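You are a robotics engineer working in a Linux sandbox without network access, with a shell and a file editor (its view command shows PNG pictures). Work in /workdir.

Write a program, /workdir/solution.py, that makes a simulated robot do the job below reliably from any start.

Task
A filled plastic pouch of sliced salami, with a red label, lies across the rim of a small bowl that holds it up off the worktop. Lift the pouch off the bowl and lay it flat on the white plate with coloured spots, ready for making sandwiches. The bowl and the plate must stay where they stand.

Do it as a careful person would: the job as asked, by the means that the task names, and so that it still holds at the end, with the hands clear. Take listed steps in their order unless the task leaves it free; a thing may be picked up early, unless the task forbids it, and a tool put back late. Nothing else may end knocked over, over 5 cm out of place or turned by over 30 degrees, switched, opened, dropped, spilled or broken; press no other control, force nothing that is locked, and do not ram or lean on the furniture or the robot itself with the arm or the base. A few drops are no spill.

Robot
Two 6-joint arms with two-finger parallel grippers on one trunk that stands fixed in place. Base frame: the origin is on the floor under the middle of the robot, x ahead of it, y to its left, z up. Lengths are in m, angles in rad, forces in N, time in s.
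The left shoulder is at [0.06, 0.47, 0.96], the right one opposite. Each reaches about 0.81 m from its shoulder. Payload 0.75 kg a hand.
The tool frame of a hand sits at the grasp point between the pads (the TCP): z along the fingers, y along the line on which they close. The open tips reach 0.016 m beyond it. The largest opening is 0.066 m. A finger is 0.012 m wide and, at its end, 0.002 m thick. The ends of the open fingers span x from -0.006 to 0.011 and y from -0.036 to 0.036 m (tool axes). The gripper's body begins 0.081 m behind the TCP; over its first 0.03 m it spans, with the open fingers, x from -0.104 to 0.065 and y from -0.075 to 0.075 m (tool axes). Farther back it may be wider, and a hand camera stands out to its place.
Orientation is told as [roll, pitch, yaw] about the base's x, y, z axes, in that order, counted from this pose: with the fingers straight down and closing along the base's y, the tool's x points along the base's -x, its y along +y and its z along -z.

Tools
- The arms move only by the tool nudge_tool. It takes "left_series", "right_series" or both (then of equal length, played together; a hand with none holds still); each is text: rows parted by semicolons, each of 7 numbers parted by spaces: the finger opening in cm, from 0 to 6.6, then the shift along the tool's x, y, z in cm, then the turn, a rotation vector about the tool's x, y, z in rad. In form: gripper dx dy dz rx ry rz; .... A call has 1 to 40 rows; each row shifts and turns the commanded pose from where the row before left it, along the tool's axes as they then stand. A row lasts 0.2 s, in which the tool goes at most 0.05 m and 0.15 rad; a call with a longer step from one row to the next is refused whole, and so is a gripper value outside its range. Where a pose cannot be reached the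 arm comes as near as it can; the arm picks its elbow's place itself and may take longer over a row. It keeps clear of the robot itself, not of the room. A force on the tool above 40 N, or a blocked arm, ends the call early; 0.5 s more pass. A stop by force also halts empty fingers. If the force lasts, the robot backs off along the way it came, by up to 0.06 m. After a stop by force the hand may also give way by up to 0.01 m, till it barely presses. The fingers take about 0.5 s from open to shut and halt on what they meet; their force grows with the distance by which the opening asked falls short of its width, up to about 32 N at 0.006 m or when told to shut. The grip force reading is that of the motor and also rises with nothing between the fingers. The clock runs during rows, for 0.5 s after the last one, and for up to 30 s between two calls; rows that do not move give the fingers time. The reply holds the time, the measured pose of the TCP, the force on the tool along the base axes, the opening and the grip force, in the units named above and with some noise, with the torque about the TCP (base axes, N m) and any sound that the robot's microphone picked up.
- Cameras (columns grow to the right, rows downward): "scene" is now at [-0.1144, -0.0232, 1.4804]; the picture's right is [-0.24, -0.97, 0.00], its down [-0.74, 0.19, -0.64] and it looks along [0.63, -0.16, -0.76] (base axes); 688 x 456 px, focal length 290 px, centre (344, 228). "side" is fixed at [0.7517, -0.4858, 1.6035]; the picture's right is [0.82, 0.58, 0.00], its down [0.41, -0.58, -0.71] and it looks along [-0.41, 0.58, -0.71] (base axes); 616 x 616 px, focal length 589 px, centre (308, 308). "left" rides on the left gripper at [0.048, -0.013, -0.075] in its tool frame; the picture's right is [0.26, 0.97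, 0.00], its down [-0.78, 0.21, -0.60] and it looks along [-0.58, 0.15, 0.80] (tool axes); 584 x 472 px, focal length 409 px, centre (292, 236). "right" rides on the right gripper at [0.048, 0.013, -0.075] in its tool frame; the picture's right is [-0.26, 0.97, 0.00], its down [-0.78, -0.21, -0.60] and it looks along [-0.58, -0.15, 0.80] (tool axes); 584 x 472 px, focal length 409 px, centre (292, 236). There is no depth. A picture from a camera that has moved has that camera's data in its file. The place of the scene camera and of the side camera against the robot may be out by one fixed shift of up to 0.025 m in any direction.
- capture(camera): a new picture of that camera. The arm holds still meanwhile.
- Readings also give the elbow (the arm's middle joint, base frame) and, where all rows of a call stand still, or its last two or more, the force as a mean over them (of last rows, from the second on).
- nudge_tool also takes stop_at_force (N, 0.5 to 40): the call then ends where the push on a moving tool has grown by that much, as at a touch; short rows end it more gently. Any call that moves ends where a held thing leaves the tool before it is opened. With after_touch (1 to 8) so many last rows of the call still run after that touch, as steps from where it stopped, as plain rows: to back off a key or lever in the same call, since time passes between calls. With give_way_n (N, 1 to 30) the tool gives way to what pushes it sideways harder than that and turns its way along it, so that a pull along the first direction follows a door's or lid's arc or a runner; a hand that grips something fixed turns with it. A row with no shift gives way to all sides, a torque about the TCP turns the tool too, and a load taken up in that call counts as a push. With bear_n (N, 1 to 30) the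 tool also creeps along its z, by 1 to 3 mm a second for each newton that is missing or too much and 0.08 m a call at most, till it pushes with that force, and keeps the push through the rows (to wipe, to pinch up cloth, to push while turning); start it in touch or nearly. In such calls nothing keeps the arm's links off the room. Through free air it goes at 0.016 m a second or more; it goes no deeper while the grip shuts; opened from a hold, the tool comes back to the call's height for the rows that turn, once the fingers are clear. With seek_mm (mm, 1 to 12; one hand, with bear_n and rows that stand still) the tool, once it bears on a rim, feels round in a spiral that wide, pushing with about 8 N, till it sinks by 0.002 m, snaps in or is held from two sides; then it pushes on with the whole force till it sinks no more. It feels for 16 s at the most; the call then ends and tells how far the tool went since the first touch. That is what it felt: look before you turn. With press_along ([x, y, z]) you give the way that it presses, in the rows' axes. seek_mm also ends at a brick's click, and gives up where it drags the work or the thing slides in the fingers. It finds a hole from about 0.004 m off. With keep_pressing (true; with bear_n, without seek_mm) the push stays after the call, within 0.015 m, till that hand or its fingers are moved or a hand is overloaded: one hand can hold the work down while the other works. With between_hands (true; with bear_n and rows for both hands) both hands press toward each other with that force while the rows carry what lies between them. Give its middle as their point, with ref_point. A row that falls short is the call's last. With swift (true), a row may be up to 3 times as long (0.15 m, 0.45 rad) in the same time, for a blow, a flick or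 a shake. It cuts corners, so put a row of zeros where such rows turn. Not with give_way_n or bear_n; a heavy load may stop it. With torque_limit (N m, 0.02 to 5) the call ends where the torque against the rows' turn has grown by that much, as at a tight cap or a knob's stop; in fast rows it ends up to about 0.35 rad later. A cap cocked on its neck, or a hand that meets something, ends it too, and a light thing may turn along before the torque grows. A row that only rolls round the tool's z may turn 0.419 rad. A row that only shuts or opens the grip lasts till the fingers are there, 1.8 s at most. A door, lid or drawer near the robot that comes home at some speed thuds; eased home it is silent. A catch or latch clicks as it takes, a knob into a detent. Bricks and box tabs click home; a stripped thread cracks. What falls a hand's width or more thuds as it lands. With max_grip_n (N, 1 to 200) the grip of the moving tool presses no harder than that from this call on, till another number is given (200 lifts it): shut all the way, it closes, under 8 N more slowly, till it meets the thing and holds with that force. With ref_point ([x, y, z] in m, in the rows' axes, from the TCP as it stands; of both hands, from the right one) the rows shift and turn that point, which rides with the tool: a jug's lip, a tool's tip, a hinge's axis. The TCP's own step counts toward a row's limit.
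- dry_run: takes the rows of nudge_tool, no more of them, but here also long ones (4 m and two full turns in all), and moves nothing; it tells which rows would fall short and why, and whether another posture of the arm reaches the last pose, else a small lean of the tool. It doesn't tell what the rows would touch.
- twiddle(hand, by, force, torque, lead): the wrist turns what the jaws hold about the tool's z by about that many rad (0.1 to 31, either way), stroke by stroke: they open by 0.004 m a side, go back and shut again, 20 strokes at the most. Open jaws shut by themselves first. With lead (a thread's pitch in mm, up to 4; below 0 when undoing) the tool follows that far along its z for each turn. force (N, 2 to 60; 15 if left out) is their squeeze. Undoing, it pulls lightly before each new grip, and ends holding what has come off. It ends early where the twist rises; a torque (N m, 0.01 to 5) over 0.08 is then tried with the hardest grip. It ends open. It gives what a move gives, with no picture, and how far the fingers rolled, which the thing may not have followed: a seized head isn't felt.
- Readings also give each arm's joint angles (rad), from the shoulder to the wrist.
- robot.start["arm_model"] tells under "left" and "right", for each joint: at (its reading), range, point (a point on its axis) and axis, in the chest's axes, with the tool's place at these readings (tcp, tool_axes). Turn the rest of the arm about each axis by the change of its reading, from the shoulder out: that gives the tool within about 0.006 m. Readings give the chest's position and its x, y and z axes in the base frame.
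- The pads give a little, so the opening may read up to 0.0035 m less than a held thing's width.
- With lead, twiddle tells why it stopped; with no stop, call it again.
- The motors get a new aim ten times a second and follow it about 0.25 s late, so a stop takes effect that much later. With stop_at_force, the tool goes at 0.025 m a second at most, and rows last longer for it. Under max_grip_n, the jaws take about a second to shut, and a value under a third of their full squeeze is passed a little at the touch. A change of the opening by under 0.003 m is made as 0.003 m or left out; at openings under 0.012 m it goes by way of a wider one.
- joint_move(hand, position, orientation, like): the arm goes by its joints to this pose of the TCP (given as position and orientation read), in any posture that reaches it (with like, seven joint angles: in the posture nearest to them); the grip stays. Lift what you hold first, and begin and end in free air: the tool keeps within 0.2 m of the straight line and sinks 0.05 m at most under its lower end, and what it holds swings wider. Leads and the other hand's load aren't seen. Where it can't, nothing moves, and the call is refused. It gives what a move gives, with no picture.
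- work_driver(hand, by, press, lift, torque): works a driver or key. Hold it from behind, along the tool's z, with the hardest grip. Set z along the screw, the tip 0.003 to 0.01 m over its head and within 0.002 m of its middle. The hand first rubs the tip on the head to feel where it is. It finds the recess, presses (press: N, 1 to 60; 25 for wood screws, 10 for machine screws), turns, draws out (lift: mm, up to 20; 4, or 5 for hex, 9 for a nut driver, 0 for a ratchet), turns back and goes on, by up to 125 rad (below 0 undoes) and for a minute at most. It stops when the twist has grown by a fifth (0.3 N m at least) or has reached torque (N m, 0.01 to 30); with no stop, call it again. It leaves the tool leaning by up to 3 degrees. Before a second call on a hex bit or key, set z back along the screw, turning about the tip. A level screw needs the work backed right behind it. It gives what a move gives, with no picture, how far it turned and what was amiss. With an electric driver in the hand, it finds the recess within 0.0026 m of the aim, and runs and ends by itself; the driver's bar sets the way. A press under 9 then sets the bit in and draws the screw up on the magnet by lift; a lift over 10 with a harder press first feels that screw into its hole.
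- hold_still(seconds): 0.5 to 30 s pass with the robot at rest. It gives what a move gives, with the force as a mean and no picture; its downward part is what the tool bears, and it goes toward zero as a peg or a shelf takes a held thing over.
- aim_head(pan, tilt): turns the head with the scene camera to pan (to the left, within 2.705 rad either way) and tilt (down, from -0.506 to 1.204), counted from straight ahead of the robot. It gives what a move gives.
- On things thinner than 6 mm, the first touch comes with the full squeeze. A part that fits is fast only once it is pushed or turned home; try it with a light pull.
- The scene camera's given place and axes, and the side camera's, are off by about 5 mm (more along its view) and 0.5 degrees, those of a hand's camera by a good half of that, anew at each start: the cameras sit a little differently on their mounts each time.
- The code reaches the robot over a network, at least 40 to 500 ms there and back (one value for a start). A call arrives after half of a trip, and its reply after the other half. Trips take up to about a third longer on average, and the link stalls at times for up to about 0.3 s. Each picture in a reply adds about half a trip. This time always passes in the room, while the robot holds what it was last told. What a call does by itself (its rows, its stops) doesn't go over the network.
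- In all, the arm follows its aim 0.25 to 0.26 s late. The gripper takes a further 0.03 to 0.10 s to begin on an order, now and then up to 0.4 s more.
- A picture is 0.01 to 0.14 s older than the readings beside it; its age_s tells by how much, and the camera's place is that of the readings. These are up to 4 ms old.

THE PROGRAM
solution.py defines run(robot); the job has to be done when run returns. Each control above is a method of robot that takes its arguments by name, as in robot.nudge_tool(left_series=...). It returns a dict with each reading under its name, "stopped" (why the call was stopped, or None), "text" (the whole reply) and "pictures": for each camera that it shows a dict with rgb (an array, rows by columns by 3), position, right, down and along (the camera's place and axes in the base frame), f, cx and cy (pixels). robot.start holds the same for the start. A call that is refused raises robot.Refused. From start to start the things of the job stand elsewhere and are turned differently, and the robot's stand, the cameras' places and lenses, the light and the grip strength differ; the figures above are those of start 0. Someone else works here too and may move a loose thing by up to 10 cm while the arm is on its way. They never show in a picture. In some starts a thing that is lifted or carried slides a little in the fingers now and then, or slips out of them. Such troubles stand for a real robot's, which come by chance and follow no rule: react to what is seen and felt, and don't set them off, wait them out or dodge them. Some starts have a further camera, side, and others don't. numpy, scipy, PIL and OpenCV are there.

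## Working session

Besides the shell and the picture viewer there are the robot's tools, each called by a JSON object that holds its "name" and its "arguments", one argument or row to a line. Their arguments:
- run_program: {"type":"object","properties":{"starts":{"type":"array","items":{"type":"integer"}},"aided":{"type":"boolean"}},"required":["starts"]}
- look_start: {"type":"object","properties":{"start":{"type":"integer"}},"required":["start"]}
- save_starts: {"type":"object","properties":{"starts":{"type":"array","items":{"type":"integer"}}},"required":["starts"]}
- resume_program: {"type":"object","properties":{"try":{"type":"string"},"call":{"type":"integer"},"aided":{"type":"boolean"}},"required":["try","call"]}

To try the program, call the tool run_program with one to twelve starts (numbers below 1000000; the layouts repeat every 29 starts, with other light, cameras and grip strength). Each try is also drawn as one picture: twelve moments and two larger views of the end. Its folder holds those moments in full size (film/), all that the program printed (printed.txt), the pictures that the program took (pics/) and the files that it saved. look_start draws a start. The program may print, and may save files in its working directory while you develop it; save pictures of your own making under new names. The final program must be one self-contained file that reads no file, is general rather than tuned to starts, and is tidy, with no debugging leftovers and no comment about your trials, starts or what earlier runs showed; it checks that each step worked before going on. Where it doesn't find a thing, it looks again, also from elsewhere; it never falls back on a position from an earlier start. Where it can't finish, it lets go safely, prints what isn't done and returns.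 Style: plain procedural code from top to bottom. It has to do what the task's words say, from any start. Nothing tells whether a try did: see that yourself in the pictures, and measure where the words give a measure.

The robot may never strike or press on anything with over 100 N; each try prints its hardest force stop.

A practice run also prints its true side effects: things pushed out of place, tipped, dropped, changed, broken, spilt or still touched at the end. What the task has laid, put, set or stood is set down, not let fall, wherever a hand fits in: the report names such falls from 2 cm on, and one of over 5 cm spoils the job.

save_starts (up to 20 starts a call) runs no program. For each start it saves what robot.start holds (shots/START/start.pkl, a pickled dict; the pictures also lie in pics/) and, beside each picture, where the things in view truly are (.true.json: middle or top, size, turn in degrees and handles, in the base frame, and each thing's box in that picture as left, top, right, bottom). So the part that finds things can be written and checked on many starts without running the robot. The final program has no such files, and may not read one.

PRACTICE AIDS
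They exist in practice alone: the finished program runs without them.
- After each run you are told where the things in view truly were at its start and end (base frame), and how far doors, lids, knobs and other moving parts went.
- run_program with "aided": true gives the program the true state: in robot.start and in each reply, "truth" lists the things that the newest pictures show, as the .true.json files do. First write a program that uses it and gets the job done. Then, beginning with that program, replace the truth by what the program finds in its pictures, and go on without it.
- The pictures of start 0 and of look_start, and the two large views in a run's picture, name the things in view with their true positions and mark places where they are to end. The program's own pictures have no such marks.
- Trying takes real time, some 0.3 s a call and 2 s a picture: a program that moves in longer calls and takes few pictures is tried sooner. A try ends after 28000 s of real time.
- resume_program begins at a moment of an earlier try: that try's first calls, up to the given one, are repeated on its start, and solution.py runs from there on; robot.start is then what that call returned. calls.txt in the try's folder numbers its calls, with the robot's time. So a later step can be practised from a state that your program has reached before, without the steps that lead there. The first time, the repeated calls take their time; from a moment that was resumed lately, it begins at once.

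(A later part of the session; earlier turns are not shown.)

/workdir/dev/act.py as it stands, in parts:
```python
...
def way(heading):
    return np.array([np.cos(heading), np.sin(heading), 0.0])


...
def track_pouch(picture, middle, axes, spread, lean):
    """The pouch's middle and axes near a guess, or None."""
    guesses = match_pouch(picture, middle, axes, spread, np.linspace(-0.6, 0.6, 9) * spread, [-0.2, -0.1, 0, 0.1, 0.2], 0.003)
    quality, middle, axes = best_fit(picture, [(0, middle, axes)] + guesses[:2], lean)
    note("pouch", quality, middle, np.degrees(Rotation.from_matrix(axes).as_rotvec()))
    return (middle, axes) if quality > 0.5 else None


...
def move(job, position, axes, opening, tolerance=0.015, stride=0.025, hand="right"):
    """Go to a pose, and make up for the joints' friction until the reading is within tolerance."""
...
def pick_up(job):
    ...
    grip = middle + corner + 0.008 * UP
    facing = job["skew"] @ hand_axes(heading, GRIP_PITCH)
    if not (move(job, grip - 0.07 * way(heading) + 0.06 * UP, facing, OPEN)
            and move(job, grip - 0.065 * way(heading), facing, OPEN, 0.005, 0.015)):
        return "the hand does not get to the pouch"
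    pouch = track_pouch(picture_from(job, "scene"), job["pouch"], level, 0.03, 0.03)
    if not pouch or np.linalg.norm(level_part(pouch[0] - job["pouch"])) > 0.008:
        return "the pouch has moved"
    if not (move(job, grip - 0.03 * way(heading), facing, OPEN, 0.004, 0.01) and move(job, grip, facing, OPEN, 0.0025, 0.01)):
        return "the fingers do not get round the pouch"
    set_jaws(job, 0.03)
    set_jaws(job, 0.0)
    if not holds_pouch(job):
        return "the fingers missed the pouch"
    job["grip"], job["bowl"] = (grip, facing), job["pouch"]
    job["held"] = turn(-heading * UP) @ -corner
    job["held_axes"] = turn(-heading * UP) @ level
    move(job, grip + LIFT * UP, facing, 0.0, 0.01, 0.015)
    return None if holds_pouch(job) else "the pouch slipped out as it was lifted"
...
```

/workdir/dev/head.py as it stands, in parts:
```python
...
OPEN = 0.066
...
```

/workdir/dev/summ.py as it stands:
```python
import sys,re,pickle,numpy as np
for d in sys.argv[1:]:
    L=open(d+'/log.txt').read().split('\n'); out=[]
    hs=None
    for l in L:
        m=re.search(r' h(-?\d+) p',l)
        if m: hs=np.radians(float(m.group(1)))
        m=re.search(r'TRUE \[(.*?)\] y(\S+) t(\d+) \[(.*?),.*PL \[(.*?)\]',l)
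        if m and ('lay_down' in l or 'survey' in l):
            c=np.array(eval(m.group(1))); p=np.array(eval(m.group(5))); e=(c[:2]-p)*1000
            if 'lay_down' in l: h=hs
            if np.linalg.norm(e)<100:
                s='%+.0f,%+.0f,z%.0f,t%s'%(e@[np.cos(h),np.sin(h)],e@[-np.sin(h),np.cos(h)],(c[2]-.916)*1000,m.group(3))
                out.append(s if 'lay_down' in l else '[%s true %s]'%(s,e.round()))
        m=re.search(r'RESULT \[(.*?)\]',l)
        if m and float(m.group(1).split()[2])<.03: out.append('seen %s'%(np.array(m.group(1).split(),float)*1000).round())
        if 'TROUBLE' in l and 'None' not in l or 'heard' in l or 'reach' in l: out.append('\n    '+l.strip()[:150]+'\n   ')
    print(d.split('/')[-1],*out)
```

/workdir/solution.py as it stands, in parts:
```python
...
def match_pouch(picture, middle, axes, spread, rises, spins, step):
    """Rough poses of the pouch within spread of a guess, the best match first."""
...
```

```bash
cd /workdir/dev; python3 summ.py ../runs/020_* | cut -c1-330; grep -h -A0 "# push\|# rim" ../runs/020_*/log.txt | awk '{printf "%s ", ($2=="push"? "\n"$0"\n" : $3)}'
```

```text
020_start100021 
    # TROUBLE inject 3
    -13,-58,z32,t10 -18,-58,z24,t13 -20,-55,z17,t9 -23,-53,z14,t10 -30,-49,z12,t16 -34,-47,z2,t0 [-34,-47,z2,t0 true [-36. -46.]] seen [-31. -47.   8.] [-34,-47,z2,t0 true [-36. -46.]] seen [-32. -47.   8.] [-9,-11,z1,t1 true [ -9. -11.]] seen [ -6. -12.   9.]
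020_start100023 
    # TROUBLE inject 1
    +56,-18,z22,t12 +56,-19,z12,t9 +57,-19,z13,t9 +58,-20,z11,t8 +62,-27,z-2,t6 +62,-27,z-2,t6 [+62,-27,z-2,t6 true [ 48. -48.]] seen [ 43. -46.  12.] [+35,-18,z-4,t5 true [ 26. -30.]] seen [ 21. -29.  11.]
020_start100025 
    # TROUBLE inject 2
    +17,+61,z22,t12 +18,+62,z14,t9 +18,+63,z15,t10 +18,+62,z11,t8 +26,+59,z2,t0 +26,+59,z2,t0 [+26,+59,z2,t0 true [62. 18.]] seen [59. 20. 15.] [+0,-3,z2,t0 true [-2. -2.]] seen [ 2. -4.  8.]
020_start100026 
    # TROUBLE inject 2
    +3,+59,z24,t11 +1,+62,z14,t7 +3,+61,z16,t8 +1,+62,z13,t8 +14,+60,z2,t0 +13,+60,z2,t0 [+13,+60,z2,t0 true [33. 52.]] seen [40. 51.  6.] 
    38 nudge  push_to_middle:517<settle:537 t61.9 [ 0.588 -0.079  1.041] h24 p57.2 w0.0 Fz-4.0 right hand out of reach, approached as far as the arm can: 
    
    39 nudge  push_to_middle:524<settle:537 t62.9 [ 0.59  -0.078  1.032] h24 p57.7 w0.0 Fz0.3 right hand out of reach, approached as far as the arm can: r
    [+13,+60,z2,t0 true [33. 52.]] seen [40. 51.  5.]
020_start100033 
    # TROUBLE inject 0
    -43,+11,z26,t7 -45,+11,z10,t13 -45,+12,z6,t10 -46,+11,z3,t9 -48,+10,z1,t7 -51,+9,z-3,t5 [-51,+9,z-3,t5 true [-40.  33.]] seen [-37.  31.   4.] [-39,+9,z-4,t5 true [-29.  27.]] seen [-21.  22.  -2.]
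020_start100037 
    # TROUBLE inject 3
    -20,-58,z27,t10 -25,-54,z19,t12 -26,-51,z15,t11 -32,-46,z10,t12 -33,-43,z8,t13 -37,-45,z2,t0 [-37,-45,z2,t0 true [-41. -42.]] seen [-36. -43.   7.] [-37,-45,z2,t0 true [-41. -42.]] seen [-36. -44.   7.] [-28,-35,z1,t2 true [-31. -32.]] seen [-24. -33.   5.]
0.508  
   # push [0.006 0.056 0.   ] -34.377 [0.451 0.893 0.   ]
  0.583  0.542  0.542  0.517  0.517  0.542  0.517  0.500  0.458  0.450  0.475  
   # push [0.006 0.056 0.   ] -34.377 [0.45  0.893 0.   ]
  0.617  0.608  0.558  0.533  0.567  0.617  0.633  0.625  0.600  0.600  0.633  0.358  
   # push [-0.068  0.009  0.   ] -25.783 [-0.798  0.603 -0.   ]
  0.792  0.792  0.800  0.800  0.792  0.800  0.808  0.792  0.800  0.792  0.817  0.325  
   # push [-0.01  -0.068  0.   ] -40.107 [-0.935 -0.356 -0.   ]
  0.658  0.642  0.642  0.633  0.642  0.650  0.633  0.683  0.675  0.733  0.742  0.717  0.742  0.450  
   # push [ 0.003 -0.064  0.   ] 31.513 [-0.637 -0.771 -0.   ]
  0.408  
   # push [0.049 0.015 0.   ] -17.189 [ 0.555 -0.832  0.   ]
  0.825  0.767  0.708  0.692  0.708  0.683  0.642  0.667  0.517  
   # push [0.009 0.056 0.   ] -31.513 [0.504 0.864 0.   ]
  0.617  0.600  0.575  0.542  0.500  0.508  0.492  0.475  0.433  0.450  0.408  
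   # push [0.009 0.056 0.   ] -31.513 [0.504 0.864 0.   ]
  0.625  0.608  0.592  0.575  0.542  0.517  0.550  0.517  0.475  0.492  0.508 
```

```bash
cd /workdir/dev; cat > final.sh <<'E'
cd /workdir/dev; cat head.py see_body.py act.py | grep -v -E '^\s*(note|peek)\(' > ../solution.py
E
sh final.sh; python3 -m pyflakes ../solution.py 2>/dev/null; python3 -c "import ast;ast.parse(open('../solution.py').read())"; wc ../solution.py; awk 'length>125{print FNR": "length}' ../solution.py; sed -n '1,45p' ../solution.py; sed -n '/^def survey/,/^def choose_grip/p;/^def carry/,/^def off_middle/p' ../solution.py
```

```text
  550  3573 26397 ../solution.py
225: 126
379: 126
"""Take the salami pouch off its bowl and lay it flat on the spotted plate.

The right hand pinches an overhanging corner of the pouch from the side, one finger under it and one over it. The
scene camera tells where the pouch lies against the plate, the hand's camera where it lies against the fingers.
"""
import cv2
import numpy as np
from scipy.optimize import least_squares
from scipy.spatial.transform import Rotation

UP = np.array([0.0, 0.0, 1.0])

POUCH_HALF = np.array([0.1075, 0.0625, 0.009])
LABEL_MIDDLE = np.array([-0.046, 0.0, 0.009])
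CORNER_GRIP = np.array([0.091, 0.038, 0.0])
PLATE_RADIUS = 0.124
BOWL_OVER_RIM = 0.058  # height of the pouch's middle over the plate's rim while it lies on the bowl
LAID_OVER_RIM = 0.007  # and while it lies on the plate
WELL_ON_PLATE = 0.045  # farthest that it may lie from the plate's middle

SHOULDER = np.array([0.06, -0.47, 0.96])
FINGERS_DOWN = np.diag([-1.0, 1.0, -1.0])
HAND_CAMERA = np.array([0.048, 0.013, -0.075])
WRIST_TO_TCP = 0.2
TCP_TO_TIP = 0.016
OPEN = 0.066

PARK = np.array([0.15, -0.12, 0.97])
LEFT_PARK = np.array([0.36, 0.62, 1.10])
WORK_AREA = np.array([0.5, 0.0, 0.94])
GRIP_PITCH = 0.06
TOUCH_PITCH = 0.2
LIFT = 0.055
OVERHANG = 0.015  # the far corner is laid over the rim, as it would slide down the slope inside it

# Steps of the release: the hand's pitch, its opening, how far the lower fingertip is drawn back, its height over the rim.
RELEASE = ((0.27, 0.034, 0.0015, 0.040), (0.38, 0.044, 0.005, 0.022), (0.5, 0.056, 0.012, 0.014),
           (0.72, 0.062, 0.026, 0.012), (0.85, 0.066, 0.055, 0.016))


def turn(vector):
    return Rotation.from_rotvec(vector).as_matrix()


def grid(half_x, half_y, step):
def survey(job):
    """With the hand out of the way, find the pouch and the plate; look from other head angles if need be."""
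    move(job, PARK, hand_axes(0.26, 0.15), OPEN)
    for head in (None, (-0.2, 0.75), (0.2, 0.85), (-0.6, 0.85)):
        if head:
            job["reading"] = job["robot"].aim_head(pan=head[0], tilt=head[1])
        picture = picture_from(job, "scene")
        pouch = find_pouch(picture)
        if pouch:
            rim = job["plate"][2] if "plate" in job else pouch[0][2] - BOWL_OVER_RIM
            plate = find_plate(picture, level_part(WORK_AREA) + rim * UP, 0.5)
            if plate is not None:
                job["pouch"], job["axes"], job["plate"] = *pouch, plate
                job["eye"] = np.array(picture["position"])
                return True
    return False


def choose_grip(middle, level):
def carry(job):
    """Bring the pouch over the middle of the plate; returns what went wrong, if anything."""
    grip, facing = job["grip"]
    for attempt in range(3):
        plate = find_plate(look_at_load(job), job["plate"], 0.15)
        unmoved = plate is not None and np.linalg.norm(plate - job["plate"]) < 0.006
        if plate is not None and not unmoved:
            job["plate"] = plate
        target = level_part(job["plate"] + job["scene_to_arm"]) + (grip[2] + LIFT) * UP
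        heading = choose_heading(job, target, job["held"], (GRIP_PITCH, RELEASE[-1][0]))
        target, spin = target + OVERHANG * way(heading), turn(heading * UP)
        arrived = move(job, target - spin @ job["held"], job["skew"] @ hand_axes(heading, GRIP_PITCH), 0.0, 0.01, 0.02)
        if not holds_pouch(job):
            return "the pouch slipped out on the way"
        if not arrived:
            return "the pouch does not get over the plate"

        # The pouch now hides most of the plate. If the rest of the rim is not in its place, look again from the bowl.
        if plate_stands(job, look_at_load(job)) or (attempt > 0 and unmoved):
            job["spot"], job["heading"] = target - spin @ job["held"], heading
            return None
        move(job, grip + LIFT * UP, facing, 0.0, 0.015, 0.02)
    return "the plate is not where it was seen"


def lay_down(job):
    """Touch the far corner down, open the hand, and let the near edge slide down the lower finger as that draws back."""
    heading, skew = job["heading"], job["skew"]
    rim = job["plate"][2] + job["scene_to_arm"][2]
    low = level_part(job["spot"]) + (rim + POUCH_HALF[2] + 0.21 * np.sin(TOUCH_PITCH)) * UP
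    arrived = move(job, low, skew @ hand_axes(heading, TOUCH_PITCH), 0.0, 0.004, 0.01)
    if not holds_pouch(job):
        return "the pouch slipped out over the plate"
    if not arrived:
        return "the pouch does not get down to the plate"
    tip = level_part(low + hand_axes(heading, TOUCH_PITCH) @ [0, POUCH_HALF[2], TCP_TO_TIP])
    for pitch, opening, back, height in RELEASE:
        tipped = hand_axes(heading, pitch)
        position = tip - back * way(heading) + (rim + height) * UP - tipped @ [0, opening / 2, TCP_TO_TIP]
        send(job, position, skew @ tipped, opening, 0.008)
    return None


def let_go(job):
    """If the hand still holds the pouch, put it back on the bowl; then draw the open hand back and up."""
    if "grip" in job and holds_pouch(job):
        grip, facing = job["grip"]
        grip = grip - 0.012 * way(heading_of(facing[:, 2]))  # keeps the lower finger outside the bowl's rim
        move(job, grip + LIFT * UP, facing, 0.0, 0.008, 0.02)
        move(job, grip, facing, 0.0, 0.004, 0.01)
        set_jaws(job, OPEN)
    here, facing = pose_of(job["reading"])
    back = way(heading_of(facing[:, 2]))
    move(job, here - 0.06 * back + 0.015 * UP, facing, OPEN, 0.03)
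    move(job, here - 0.07 * back + 0.08 * UP, facing, OPEN, 0.03)


def transfer(job):
    """Take the pouch off the bowl and lay it down, anew if a step fails; returns what is not done, if anything."""
    if not survey(job):
        return "the pouch or the plate is not to be found"
    for _ in range(4):
        trouble = pick_up(job) or carry(job) or lay_down(job)
        if trouble:
            print("Looking again, as " + trouble + ".")
        let_go(job)
        if not survey(job):
            return "the pouch is not to be seen on the plate"
        if job["pouch"][2] - job["plate"][2] < BOWL_OVER_RIM / 2:
            return None
    return "the pouch is still on the bowl"


def off_middle(job):
```

```bash
cd /workdir/dev; python3 - <<'E'
a=open('act.py').read()
a=a.replace('''    guesses = match_pouch(picture, middle, axes, spread, np.linspace(-0.6, 0.6, 9) * spread, [-0.2, -0.1, 0, 0.1, 0.2], 0.003)
''','''    rises = np.linspace(-0.6, 0.6, 9) * spread
    guesses = match_pouch(picture, middle, axes, spread, rises, [-0.2, -0.1, 0, 0.1, 0.2], 0.003)
''')
a=a.replace('''    if not (move(job, grip - 0.03 * way(heading), facing, OPEN, 0.004, 0.01) and move(job, grip, facing, OPEN, 0.0025, 0.01)):
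''','''    if not (move(job, grip - 0.03 * way(heading), facing, OPEN, 0.004, 0.01)
            and move(job, grip, facing, OPEN, 0.0025, 0.01)):
''')
open('act.py','w').write(a)
h=open('head.py').read()
h=h.replace('''scene camera tells where the pouch lies against the plate, the hand's camera where it lies against the fingers.
''','''scene camera tells where the pouch lies against the plate, the hand's camera where it lies against the fingers.
The dict "job" carries the robot, its last reading and all that has been measured so far.
''')
open('head.py','w').write(h)
E
sh final.sh; python3 -c "import ast;ast.parse(open('../solution.py').read())"; grep -n "note\|peek\|truth\|pickle" ../solution.py
```

```text
(no output)
```

{"name": "run_program", "arguments": {
  "starts": [290003,290007,290008,290010,290011,290013,290014,290015,290018,290019]
}}

```text
start 290003: the program ran to its end; ended at 51 s after 33 calls; force stops 0; side effects: none; picture: runs/021_start290003/film.png
truly, at the start (base frame, m): sliced meat pack middle [0.45, 0.03, 0.967], turned 0.0 degrees; spotted plate middle [0.408, -0.295, 0.899], turned 102.0 degrees; sandwich pack cover middle [0.656, 0.635, 0.939], turned -96.0 degrees; ham sandwich middle [0.66, 0.635, 0.916]; mug middle [0.62, 0.765, 0.937], turned -140.0 degrees; sandwich pack cover middle [0.651, 0.524, 0.939], turned -82.0 degrees; sandwich pack middle [0.66, 0.635, 0.894], turned -96.0 degrees; cheese sandwich middle [0.655, 0.524, 0.915]; sandwich pack middle [0.655, 0.525, 0.894], turned -82.0 degrees; toaster browning dial middle [0.632, 0.94, 0.928], turned to 100.0 degrees (shut 0.0, open 250.0); cereal bowl middle [0.45, 0.03, 0.924], turned -90.0 degrees; top drawer middle [0.497, 0.68, 0.643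], slid to 0.0 (shut 0.0, open 0.38); still water bottle middle [0.8, 0.73, 0.996], turned -90.0 degrees; side plate middle [0.7, 0.35, 0.9], turned -90.0 degrees
truly, at the end (base frame, m): sliced meat pack middle [0.425, -0.314, 0.914], turned -48.0 degrees; spotted plate middle [0.408, -0.295, 0.899], turned 102.0 degrees; sandwich pack cover middle [0.656, 0.635, 0.939], turned -96.0 degrees; ham sandwich middle [0.66, 0.635, 0.916]; mug middle [0.62, 0.765, 0.937], turned -140.0 degrees; sandwich pack cover middle [0.651, 0.524, 0.939], turned -82.0 degrees; sandwich pack middle [0.66, 0.635, 0.894], turned -96.0 degrees; cheese sandwich middle [0.655, 0.524, 0.915]; sandwich pack middle [0.655, 0.525, 0.894], turned -82.0 degrees; cereal bowl middle [0.45, 0.03, 0.924], turned -90.0 degrees; toaster browning dial middle [0.632, 0.94, 0.928], turned to 100.0 degrees (shut 0.0, open 250.0); top drawer middle [0.497, 0.68, 0.643], slid to 0.0 (shut 0.0, open 0.38); lid middle [0.8, 0.73, 1.1], turned -90.0 degrees; still water bottle middle [0.8, 0.73, 0.996], turned -90.0 degrees; side plate middle [0.7, 0.35, 0.9], turned -90.0 degrees
truly, parts that move: toaster browning dial turns from 0 (shut) to 250 (open) degrees: 100 at the start, 100 to 100 on the way, 100 at the end; top drawer slides from 0 (shut) to 380 (open) mm: 0 at the start, 0 to 0 on the way, 0 at the end
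Done: the pouch lies flat on the spotted plate.

start 290007: the program ran to its end; ended at 54 s after 31 calls; force stops 0; side effects: none; picture: runs/021_start290007/film.png
truly, at the start (base frame, m): sliced meat pack middle [0.45, 0.08, 0.967], turned 0.0 degrees; spotted plate middle [0.401, -0.307, 0.899], turned 4.0 degrees; sandwich pack cover middle [0.651, 0.574, 0.939], turned -82.0 degrees; sandwich pack cover middle [0.656, 0.685, 0.939], turned -96.0 degrees; cheese sandwich middle [0.655, 0.574, 0.915]; ham sandwich middle [0.66, 0.685, 0.916]; sandwich pack middle [0.655, 0.575, 0.894], turned -82.0 degrees; sandwich pack middle [0.66, 0.685, 0.894], turned -96.0 degrees; mug middle [0.62, 0.815, 0.937], turned -140.0 degrees; cereal bowl middle [0.45, 0.08, 0.924], turned -90.0 degrees; side plate middle [0.7, 0.4, 0.9], turned -90.0 degrees; top drawer middle [0.497, 0.73, 0.643], slid to 0.0 (shut 0.0, open 0.38); toaster browning dial middle [0.632, 0.99, 0.928], turned to 100.0 degrees (shut 0.0, open 250.0); still water bottle middle [0.8, 0.78, 0.996], turned -90.0 degrees
truly, at the end (base frame, m): sliced meat pack middle [0.411, -0.323, 0.915], turned -53.0 degrees; spotted plate middle [0.401, -0.307, 0.899], turned 4.0 degrees; sandwich pack cover middle [0.651, 0.574, 0.939], turned -82.0 degrees; sandwich pack cover middle [0.656, 0.685, 0.939], turned -96.0 degrees; cheese sandwich middle [0.655, 0.574, 0.915]; ham sandwich middle [0.66, 0.685, 0.916]; sandwich pack middle [0.655, 0.575, 0.894], turned -82.0 degrees; sandwich pack middle [0.66, 0.685, 0.894], turned -96.0 degrees; mug middle [0.62, 0.815, 0.937], turned -140.0 degrees; cereal bowl middle [0.45, 0.08, 0.924], turned -90.0 degrees; side plate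 middle [0.7, 0.4, 0.9], turned -90.0 degrees; top drawer middle [0.497, 0.73, 0.643], slid to 0.0 (shut 0.0, open 0.38); lid middle [0.8, 0.78, 1.1], turned -90.0 degrees; toaster browning dial middle [0.632, 0.99, 0.928], turned to 100.0 degrees (shut 0.0, open 250.0); still water bottle middle [0.8, 0.78, 0.996], turned -90.0 degrees
truly, parts that move: top drawer slides from 0 (shut) to 380 (open) mm: 0 at the start, 0 to 0 on the way, 0 at the end; toaster browning dial turns from 0 (shut) to 250 (open) degrees: 100 at the start, 100 to 100 on the way, 100 at the end
Done: the pouch lies flat on the spotted plate.

start 290008: the program ran to its end; ended at 57 s after 32 calls; force stops 0; side effects: none; picture: runs/021_start290008/film.png
truly, at the start (base frame, m): sliced meat pack middle [0.5, 0.08, 0.967], turned 0.0 degrees; spotted plate middle [0.47, -0.307, 0.899], turned -61.0 degrees; sandwich pack cover middle [0.706, 0.685, 0.939], turned -96.0 degrees; sandwich pack cover middle [0.701, 0.574, 0.939], turned -82.0 degrees; ham sandwich middle [0.71, 0.685, 0.916]; cheese sandwich middle [0.704, 0.575, 0.915]; mug middle [0.67, 0.815, 0.937], turned -140.0 degrees; sandwich pack middle [0.71, 0.685, 0.894], turned -96.0 degrees; sandwich pack middle [0.705, 0.575, 0.894], turned -82.0 degrees; cereal bowl middle [0.5, 0.08, 0.924], turned -90.0 degrees
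truly, at the end (base frame, m): sliced meat pack middle [0.479, -0.324, 0.915], turned -57.0 degrees; spotted plate middle [0.47, -0.307, 0.899], turned -61.0 degrees; sandwich pack cover middle [0.706, 0.685, 0.939], turned -96.0 degrees; sandwich pack cover middle [0.701, 0.574, 0.939], turned -82.0 degrees; ham sandwich middle [0.71, 0.685, 0.916]; cheese sandwich middle [0.704, 0.575, 0.915]; mug middle [0.67, 0.815, 0.937], turned -140.0 degrees; sandwich pack middle [0.71, 0.685, 0.894], turned -96.0 degrees; sandwich pack middle [0.705, 0.575, 0.894], turned -82.0 degrees; cereal bowl middle [0.5, 0.08, 0.924], turned -90.0 degrees
truly, parts that move: microwave door turns from 0 (shut) to 98 (open) degrees: 0 at the start, 0 to 0 on the way, 0 at the end
Done: the pouch lies flat on the spotted plate.

start 290010: the program ran to its end; ended at 55 s after 32 calls; force stops 0; side effects: none; picture: runs/021_start290010/film.png
truly, at the start (base frame, m): sliced meat pack middle [0.45, 0.08, 0.967], turned 0.0 degrees; spotted plate middle [0.418, -0.23, 0.899], turned 27.0 degrees; sandwich pack cover middle [0.656, 0.685, 0.939], turned -96.0 degrees; ham sandwich middle [0.66, 0.685, 0.916]; sandwich pack cover middle [0.651, 0.574, 0.939], turned -82.0 degrees; mug middle [0.62, 0.815, 0.937], turned -140.0 degrees; cheese sandwich middle [0.655, 0.574, 0.915]; sandwich pack middle [0.66, 0.685, 0.894], turned -96.0 degrees; sandwich pack middle [0.655, 0.575, 0.894], turned -82.0 degrees; cereal bowl middle [0.45, 0.08, 0.924], turned -90.0 degrees; top drawer middle [0.497, 0.73, 0.643], slid to 0.0 (shut 0.0, open 0.38); lid middle [0.8, 0.78, 1.1], turned -90.0 degrees
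truly, at the end (base frame, m): sliced meat pack middle [0.437, -0.248, 0.914], turned -44.0 degrees; spotted plate middle [0.418, -0.23, 0.899], turned 27.0 degrees; sandwich pack cover middle [0.656, 0.685, 0.939], turned -96.0 degrees; ham sandwich middle [0.66, 0.685, 0.916]; sandwich pack cover middle [0.651, 0.574, 0.939], turned -82.0 degrees; mug middle [0.62, 0.815, 0.937], turned -140.0 degrees; cheese sandwich middle [0.655, 0.574, 0.915]; sandwich pack middle [0.66, 0.685, 0.894], turned -96.0 degrees; sandwich pack middle [0.655, 0.575, 0.894], turned -82.0 degrees; cereal bowl middle [0.45, 0.08, 0.924], turned -90.0 degrees; toaster browning dial middle [0.632, 0.99, 0.928], turned to 100.0 degrees (shut 0.0, open 250.0); top drawer middle [0.497, 0.73, 0.643], slid to 0.0 (shut 0.0, open 0.38); lid middle [0.8, 0.78, 1.1], turned -90.0 degrees
truly, parts that move: top drawer slides from 0 (shut) to 380 (open) mm: 0 at the start, 0 to 0 on the way, 0 at the end; toaster browning dial turns from 0 (shut) to 250 (open) degrees: 100 at the start, 100 to 100 on the way, 100 at the end
Done: the pouch lies flat on the spotted plate.

start 290011: the program ran to its end; ended at 56 s after 34 calls; force stops 0; side effects: none; picture: runs/021_start290011/film.png
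truly, at the start (base frame, m): sliced meat pack middle [0.4, 0.13, 0.967], turned 0.0 degrees; spotted plate middle [0.367, -0.146, 0.899], turned 74.0 degrees; cereal bowl middle [0.4, 0.13, 0.924], turned -90.0 degrees
truly, at the end (base frame, m): sliced meat pack middle [0.393, -0.157, 0.914], turned -25.0 degrees; spotted plate middle [0.367, -0.146, 0.899], turned 74.0 degrees; sandwich pack cover middle [0.601, 0.624, 0.939], turned -82.0 degrees; cheese sandwich middle [0.604, 0.625, 0.915]; sandwich pack middle [0.605, 0.625, 0.894], turned -82.0 degrees; sandwich pack cover middle [0.606, 0.735, 0.939], turned -96.0 degrees; ham sandwich middle [0.61, 0.735, 0.916]; sandwich pack middle [0.61, 0.735, 0.894], turned -96.0 degrees; cereal bowl middle [0.4, 0.13, 0.924], turned -90.0 degrees; mug middle [0.57, 0.865, 0.937], turned -140.0 degrees; side plate middle [0.65, 0.45, 0.9], turned -90.0 degrees; lid middle [0.75, 0.83, 1.1], turned -90.0 degrees
Done: the pouch lies flat on the spotted plate.

start 290013: the program ran to its end; ended at 53 s after 33 calls; force stops 0; side effects: none; picture: runs/021_start290013/film.png
truly, at the start (base frame, m): sliced meat pack middle [0.5, 0.13, 0.967], turned 0.0 degrees; spotted plate middle [0.503, -0.147, 0.899], turned 135.0 degrees; cereal bowl middle [0.5, 0.13, 0.924], turned -90.0 degrees; sandwich pack cover middle [0.706, 0.735, 0.939], turned -96.0 degrees; mug middle [0.67, 0.865, 0.937], turned -140.0 degrees; sandwich pack cover middle [0.701, 0.624, 0.939], turned -82.0 degrees; ham sandwich middle [0.71, 0.735, 0.916]; cheese sandwich middle [0.704, 0.625, 0.915]; sandwich pack middle [0.71, 0.735, 0.894], turned -96.0 degrees; sandwich pack middle [0.705, 0.625,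 0.894], turned -82.0 degrees
truly, at the end (base frame, m): sliced meat pack middle [0.518, -0.159, 0.915], turned -32.0 degrees; spotted plate middle [0.503, -0.147, 0.899], turned 135.0 degrees; sandwich pack cover middle [0.706, 0.735, 0.939], turned -96.0 degrees; mug middle [0.67, 0.865, 0.937], turned -140.0 degrees; sandwich pack cover middle [0.701, 0.624, 0.939], turned -82.0 degrees; ham sandwich middle [0.71, 0.735, 0.916]; cheese sandwich middle [0.704, 0.625, 0.915]; sandwich pack middle [0.71, 0.735, 0.894], turned -96.0 degrees; sandwich pack middle [0.705, 0.625, 0.894], turned -82.0 degrees; cereal bowl middle [0.5, 0.13, 0.924], turned -90.0 degrees
Done: the pouch lies flat on the spotted plate.

start 290014: the program ran to its end; ended at 56 s after 33 calls; force stops 0; side effects: none; picture: runs/021_start290014/film.png
truly, at the start (base frame, m): sliced meat pack middle [0.4, 0.13, 0.967], turned 0.0 degrees; spotted plate middle [0.491, -0.167, 0.899], turned -146.0 degrees; cereal bowl middle [0.4, 0.13, 0.924], turned -90.0 degrees
truly, at the end (base frame, m): sliced meat pack middle [0.501, -0.175, 0.916], turned -36.0 degrees; spotted plate middle [0.491, -0.167, 0.899], turned -146.0 degrees; sandwich pack cover middle [0.601, 0.624, 0.939], turned -82.0 degrees; cheese sandwich middle [0.604, 0.625, 0.915]; sandwich pack cover middle [0.606, 0.735, 0.939], turned -96.0 degrees; sandwich pack middle [0.605, 0.625, 0.894], turned -82.0 degrees; ham sandwich middle [0.61, 0.735, 0.916]; sandwich pack middle [0.61, 0.735, 0.894], turned -96.0 degrees; cereal bowl middle [0.4, 0.13, 0.924], turned -90.0 degrees; mug middle [0.57, 0.865, 0.937], turned -140.0 degrees; side plate middle [0.65, 0.45, 0.9], turned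 -90.0 degrees; lid middle [0.75, 0.83, 1.1], turned -90.0 degrees
truly, parts that move: microwave door turns from 0 (shut) to 98 (open) degrees: 0 at the start, 0 to 0 on the way, 0 at the end
Done: the pouch lies flat on the spotted plate.

start 290015: the program ran to its end; ended at 60 s after 35 calls; force stops 0; side effects: none; picture: runs/021_start290015/film.png
truly, at the start (base frame, m): sliced meat pack middle [0.45, 0.08, 0.967], turned 0.0 degrees; spotted plate middle [0.576, -0.228, 0.899], turned 113.0 degrees; sandwich pack cover middle [0.656, 0.685, 0.939], turned -96.0 degrees; cereal bowl middle [0.45, 0.08, 0.924], turned -90.0 degrees; mug middle [0.62, 0.815, 0.937], turned -140.0 degrees; ham sandwich middle [0.66, 0.685, 0.916]; sandwich pack cover middle [0.651, 0.574, 0.939], turned -82.0 degrees; cheese sandwich middle [0.654, 0.575, 0.915]; sandwich pack middle [0.66, 0.685, 0.894], turned -96.0 degrees; sandwich pack middle [0.655, 0.575, 0.894], turned -82.0 degrees; top drawer middle [0.497, 0.73, 0.643], slid to 0.0 (shut 0.0, open 0.38)
truly, at the end (base frame, m): sliced meat pack middle [0.589, -0.24, 0.915], turned -40.0 degrees; spotted plate middle [0.576, -0.228, 0.899], turned 113.0 degrees; sandwich pack cover middle [0.656, 0.685, 0.939], turned -96.0 degrees; mug middle [0.62, 0.815, 0.937], turned -140.0 degrees; ham sandwich middle [0.66, 0.685, 0.916]; sandwich pack cover middle [0.651, 0.574, 0.939], turned -82.0 degrees; cheese sandwich middle [0.654, 0.575, 0.915]; sandwich pack middle [0.66, 0.685, 0.894], turned -96.0 degrees; sandwich pack middle [0.655, 0.575, 0.894], turned -82.0 degrees; cereal bowl middle [0.45, 0.08, 0.924], turned -90.0 degrees; toaster browning dial middle [0.632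, 0.99, 0.928], turned to 100.0 degrees (shut 0.0, open 250.0); top drawer middle [0.497, 0.73, 0.643], slid to 0.0 (shut 0.0, open 0.38)
truly, parts that move: top drawer slides from 0 (shut) to 380 (open) mm: 0 at the start, 0 to 0 on the way, 0 at the end; microwave door turns from 0 (shut) to 98 (open) degrees: 0 at the start, 0 to 0 on the way, 0 at the end; toaster browning dial turns from 0 (shut) to 250 (open) degrees: 100 at the start, 100 to 100 on the way, 100 at the end
Done: the pouch lies flat on the spotted plate.

start 290018: the program ran to its end; ended at 52 s after 31 calls; force stops 0; side effects: none; picture: runs/021_start290018/film.png
truly, at the start (base frame, m): sliced meat pack middle [0.45, 0.13, 0.967], turned 0.0 degrees; spotted plate middle [0.477, -0.129, 0.899], turned -151.0 degrees; cereal bowl middle [0.45, 0.13, 0.924], turned -90.0 degrees; sandwich pack cover middle [0.656, 0.735, 0.939], turned -96.0 degrees; mug middle [0.62, 0.865, 0.937], turned -140.0 degrees; ham sandwich middle [0.66, 0.735, 0.916]; sandwich pack cover middle [0.651, 0.624, 0.939], turned -82.0 degrees; cheese sandwich middle [0.654, 0.625, 0.915]; sandwich pack middle [0.66, 0.735, 0.894], turned -96.0 degrees; sandwich pack middle [0.655, 0.625, 0.894], turned -82.0 degrees
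truly, at the end (base frame, m): sliced meat pack middle [0.49, -0.136, 0.916], turned -31.0 degrees; spotted plate middle [0.477, -0.129, 0.899], turned -151.0 degrees; sandwich pack cover middle [0.656, 0.735, 0.939], turned -96.0 degrees; mug middle [0.62, 0.865, 0.937], turned -140.0 degrees; ham sandwich middle [0.66, 0.735, 0.916]; sandwich pack cover middle [0.651, 0.624, 0.939], turned -82.0 degrees; cheese sandwich middle [0.654, 0.625, 0.915]; sandwich pack middle [0.66, 0.735, 0.894], turned -96.0 degrees; sandwich pack middle [0.655, 0.625, 0.894], turned -82.0 degrees; cereal bowl middle [0.45, 0.13, 0.924], turned -90.0 degrees
Done: the pouch lies flat on the spotted plate.

start 290019: the program ran to its end; ended at 49 s after 32 calls; force stops 0; side effects: none; picture: runs/021_start290019/film.png
truly, at the start (base frame, m): sliced meat pack middle [0.45, 0.08, 0.967], turned 0.0 degrees; spotted plate middle [0.573, -0.201, 0.899], turned 88.0 degrees; cereal bowl middle [0.45, 0.08, 0.924], turned -90.0 degrees; sandwich pack cover middle [0.656, 0.685, 0.939], turned -96.0 degrees; mug middle [0.62, 0.815, 0.937], turned -140.0 degrees; ham sandwich middle [0.66, 0.685, 0.916]; sandwich pack cover middle [0.651, 0.574, 0.939], turned -82.0 degrees; sandwich pack middle [0.66, 0.685, 0.894], turned -96.0 degrees; cheese sandwich middle [0.654, 0.575, 0.915]; sandwich pack middle [0.655, 0.575, 0.894], turned -82.0 degrees; toaster browning dial middle [0.632, 0.99, 0.928], turned to 100.0 degrees (shut 0.0, open 250.0); top drawer middle [0.497, 0.73, 0.643], slid to 0.0 (shut 0.0, open 0.38)
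truly, at the end (base frame, m): sliced meat pack middle [0.582, -0.212, 0.916], turned -38.0 degrees; spotted plate middle [0.573, -0.201, 0.899], turned 88.0 degrees; sandwich pack cover middle [0.656, 0.685, 0.939], turned -96.0 degrees; mug middle [0.62, 0.815, 0.937], turned -140.0 degrees; ham sandwich middle [0.66, 0.685, 0.916]; sandwich pack cover middle [0.651, 0.574, 0.939], turned -82.0 degrees; sandwich pack middle [0.66, 0.685, 0.894], turned -96.0 degrees; cheese sandwich middle [0.654, 0.575, 0.915]; sandwich pack middle [0.655, 0.575, 0.894], turned -82.0 degrees; cereal bowl middle [0.45, 0.08, 0.924], turned -90.0 degrees; toaster browning dial middle [0.632, 0.99, 0.928], turned to 100.0 degrees (shut 0.0, open 250.0); top drawer middle [0.497, 0.73, 0.643], slid to 0.0 (shut 0.0, open 0.38)
truly, parts that move: toaster browning dial turns from 0 (shut) to 250 (open) degrees: 100 at the start, 100 to 100 on the way, 100 at the end; top drawer slides from 0 (shut) to 380 (open) mm: 0 at the start, 0 to 0 on the way, 0 at the end
Done: the pouch lies flat on the spotted plate.
```

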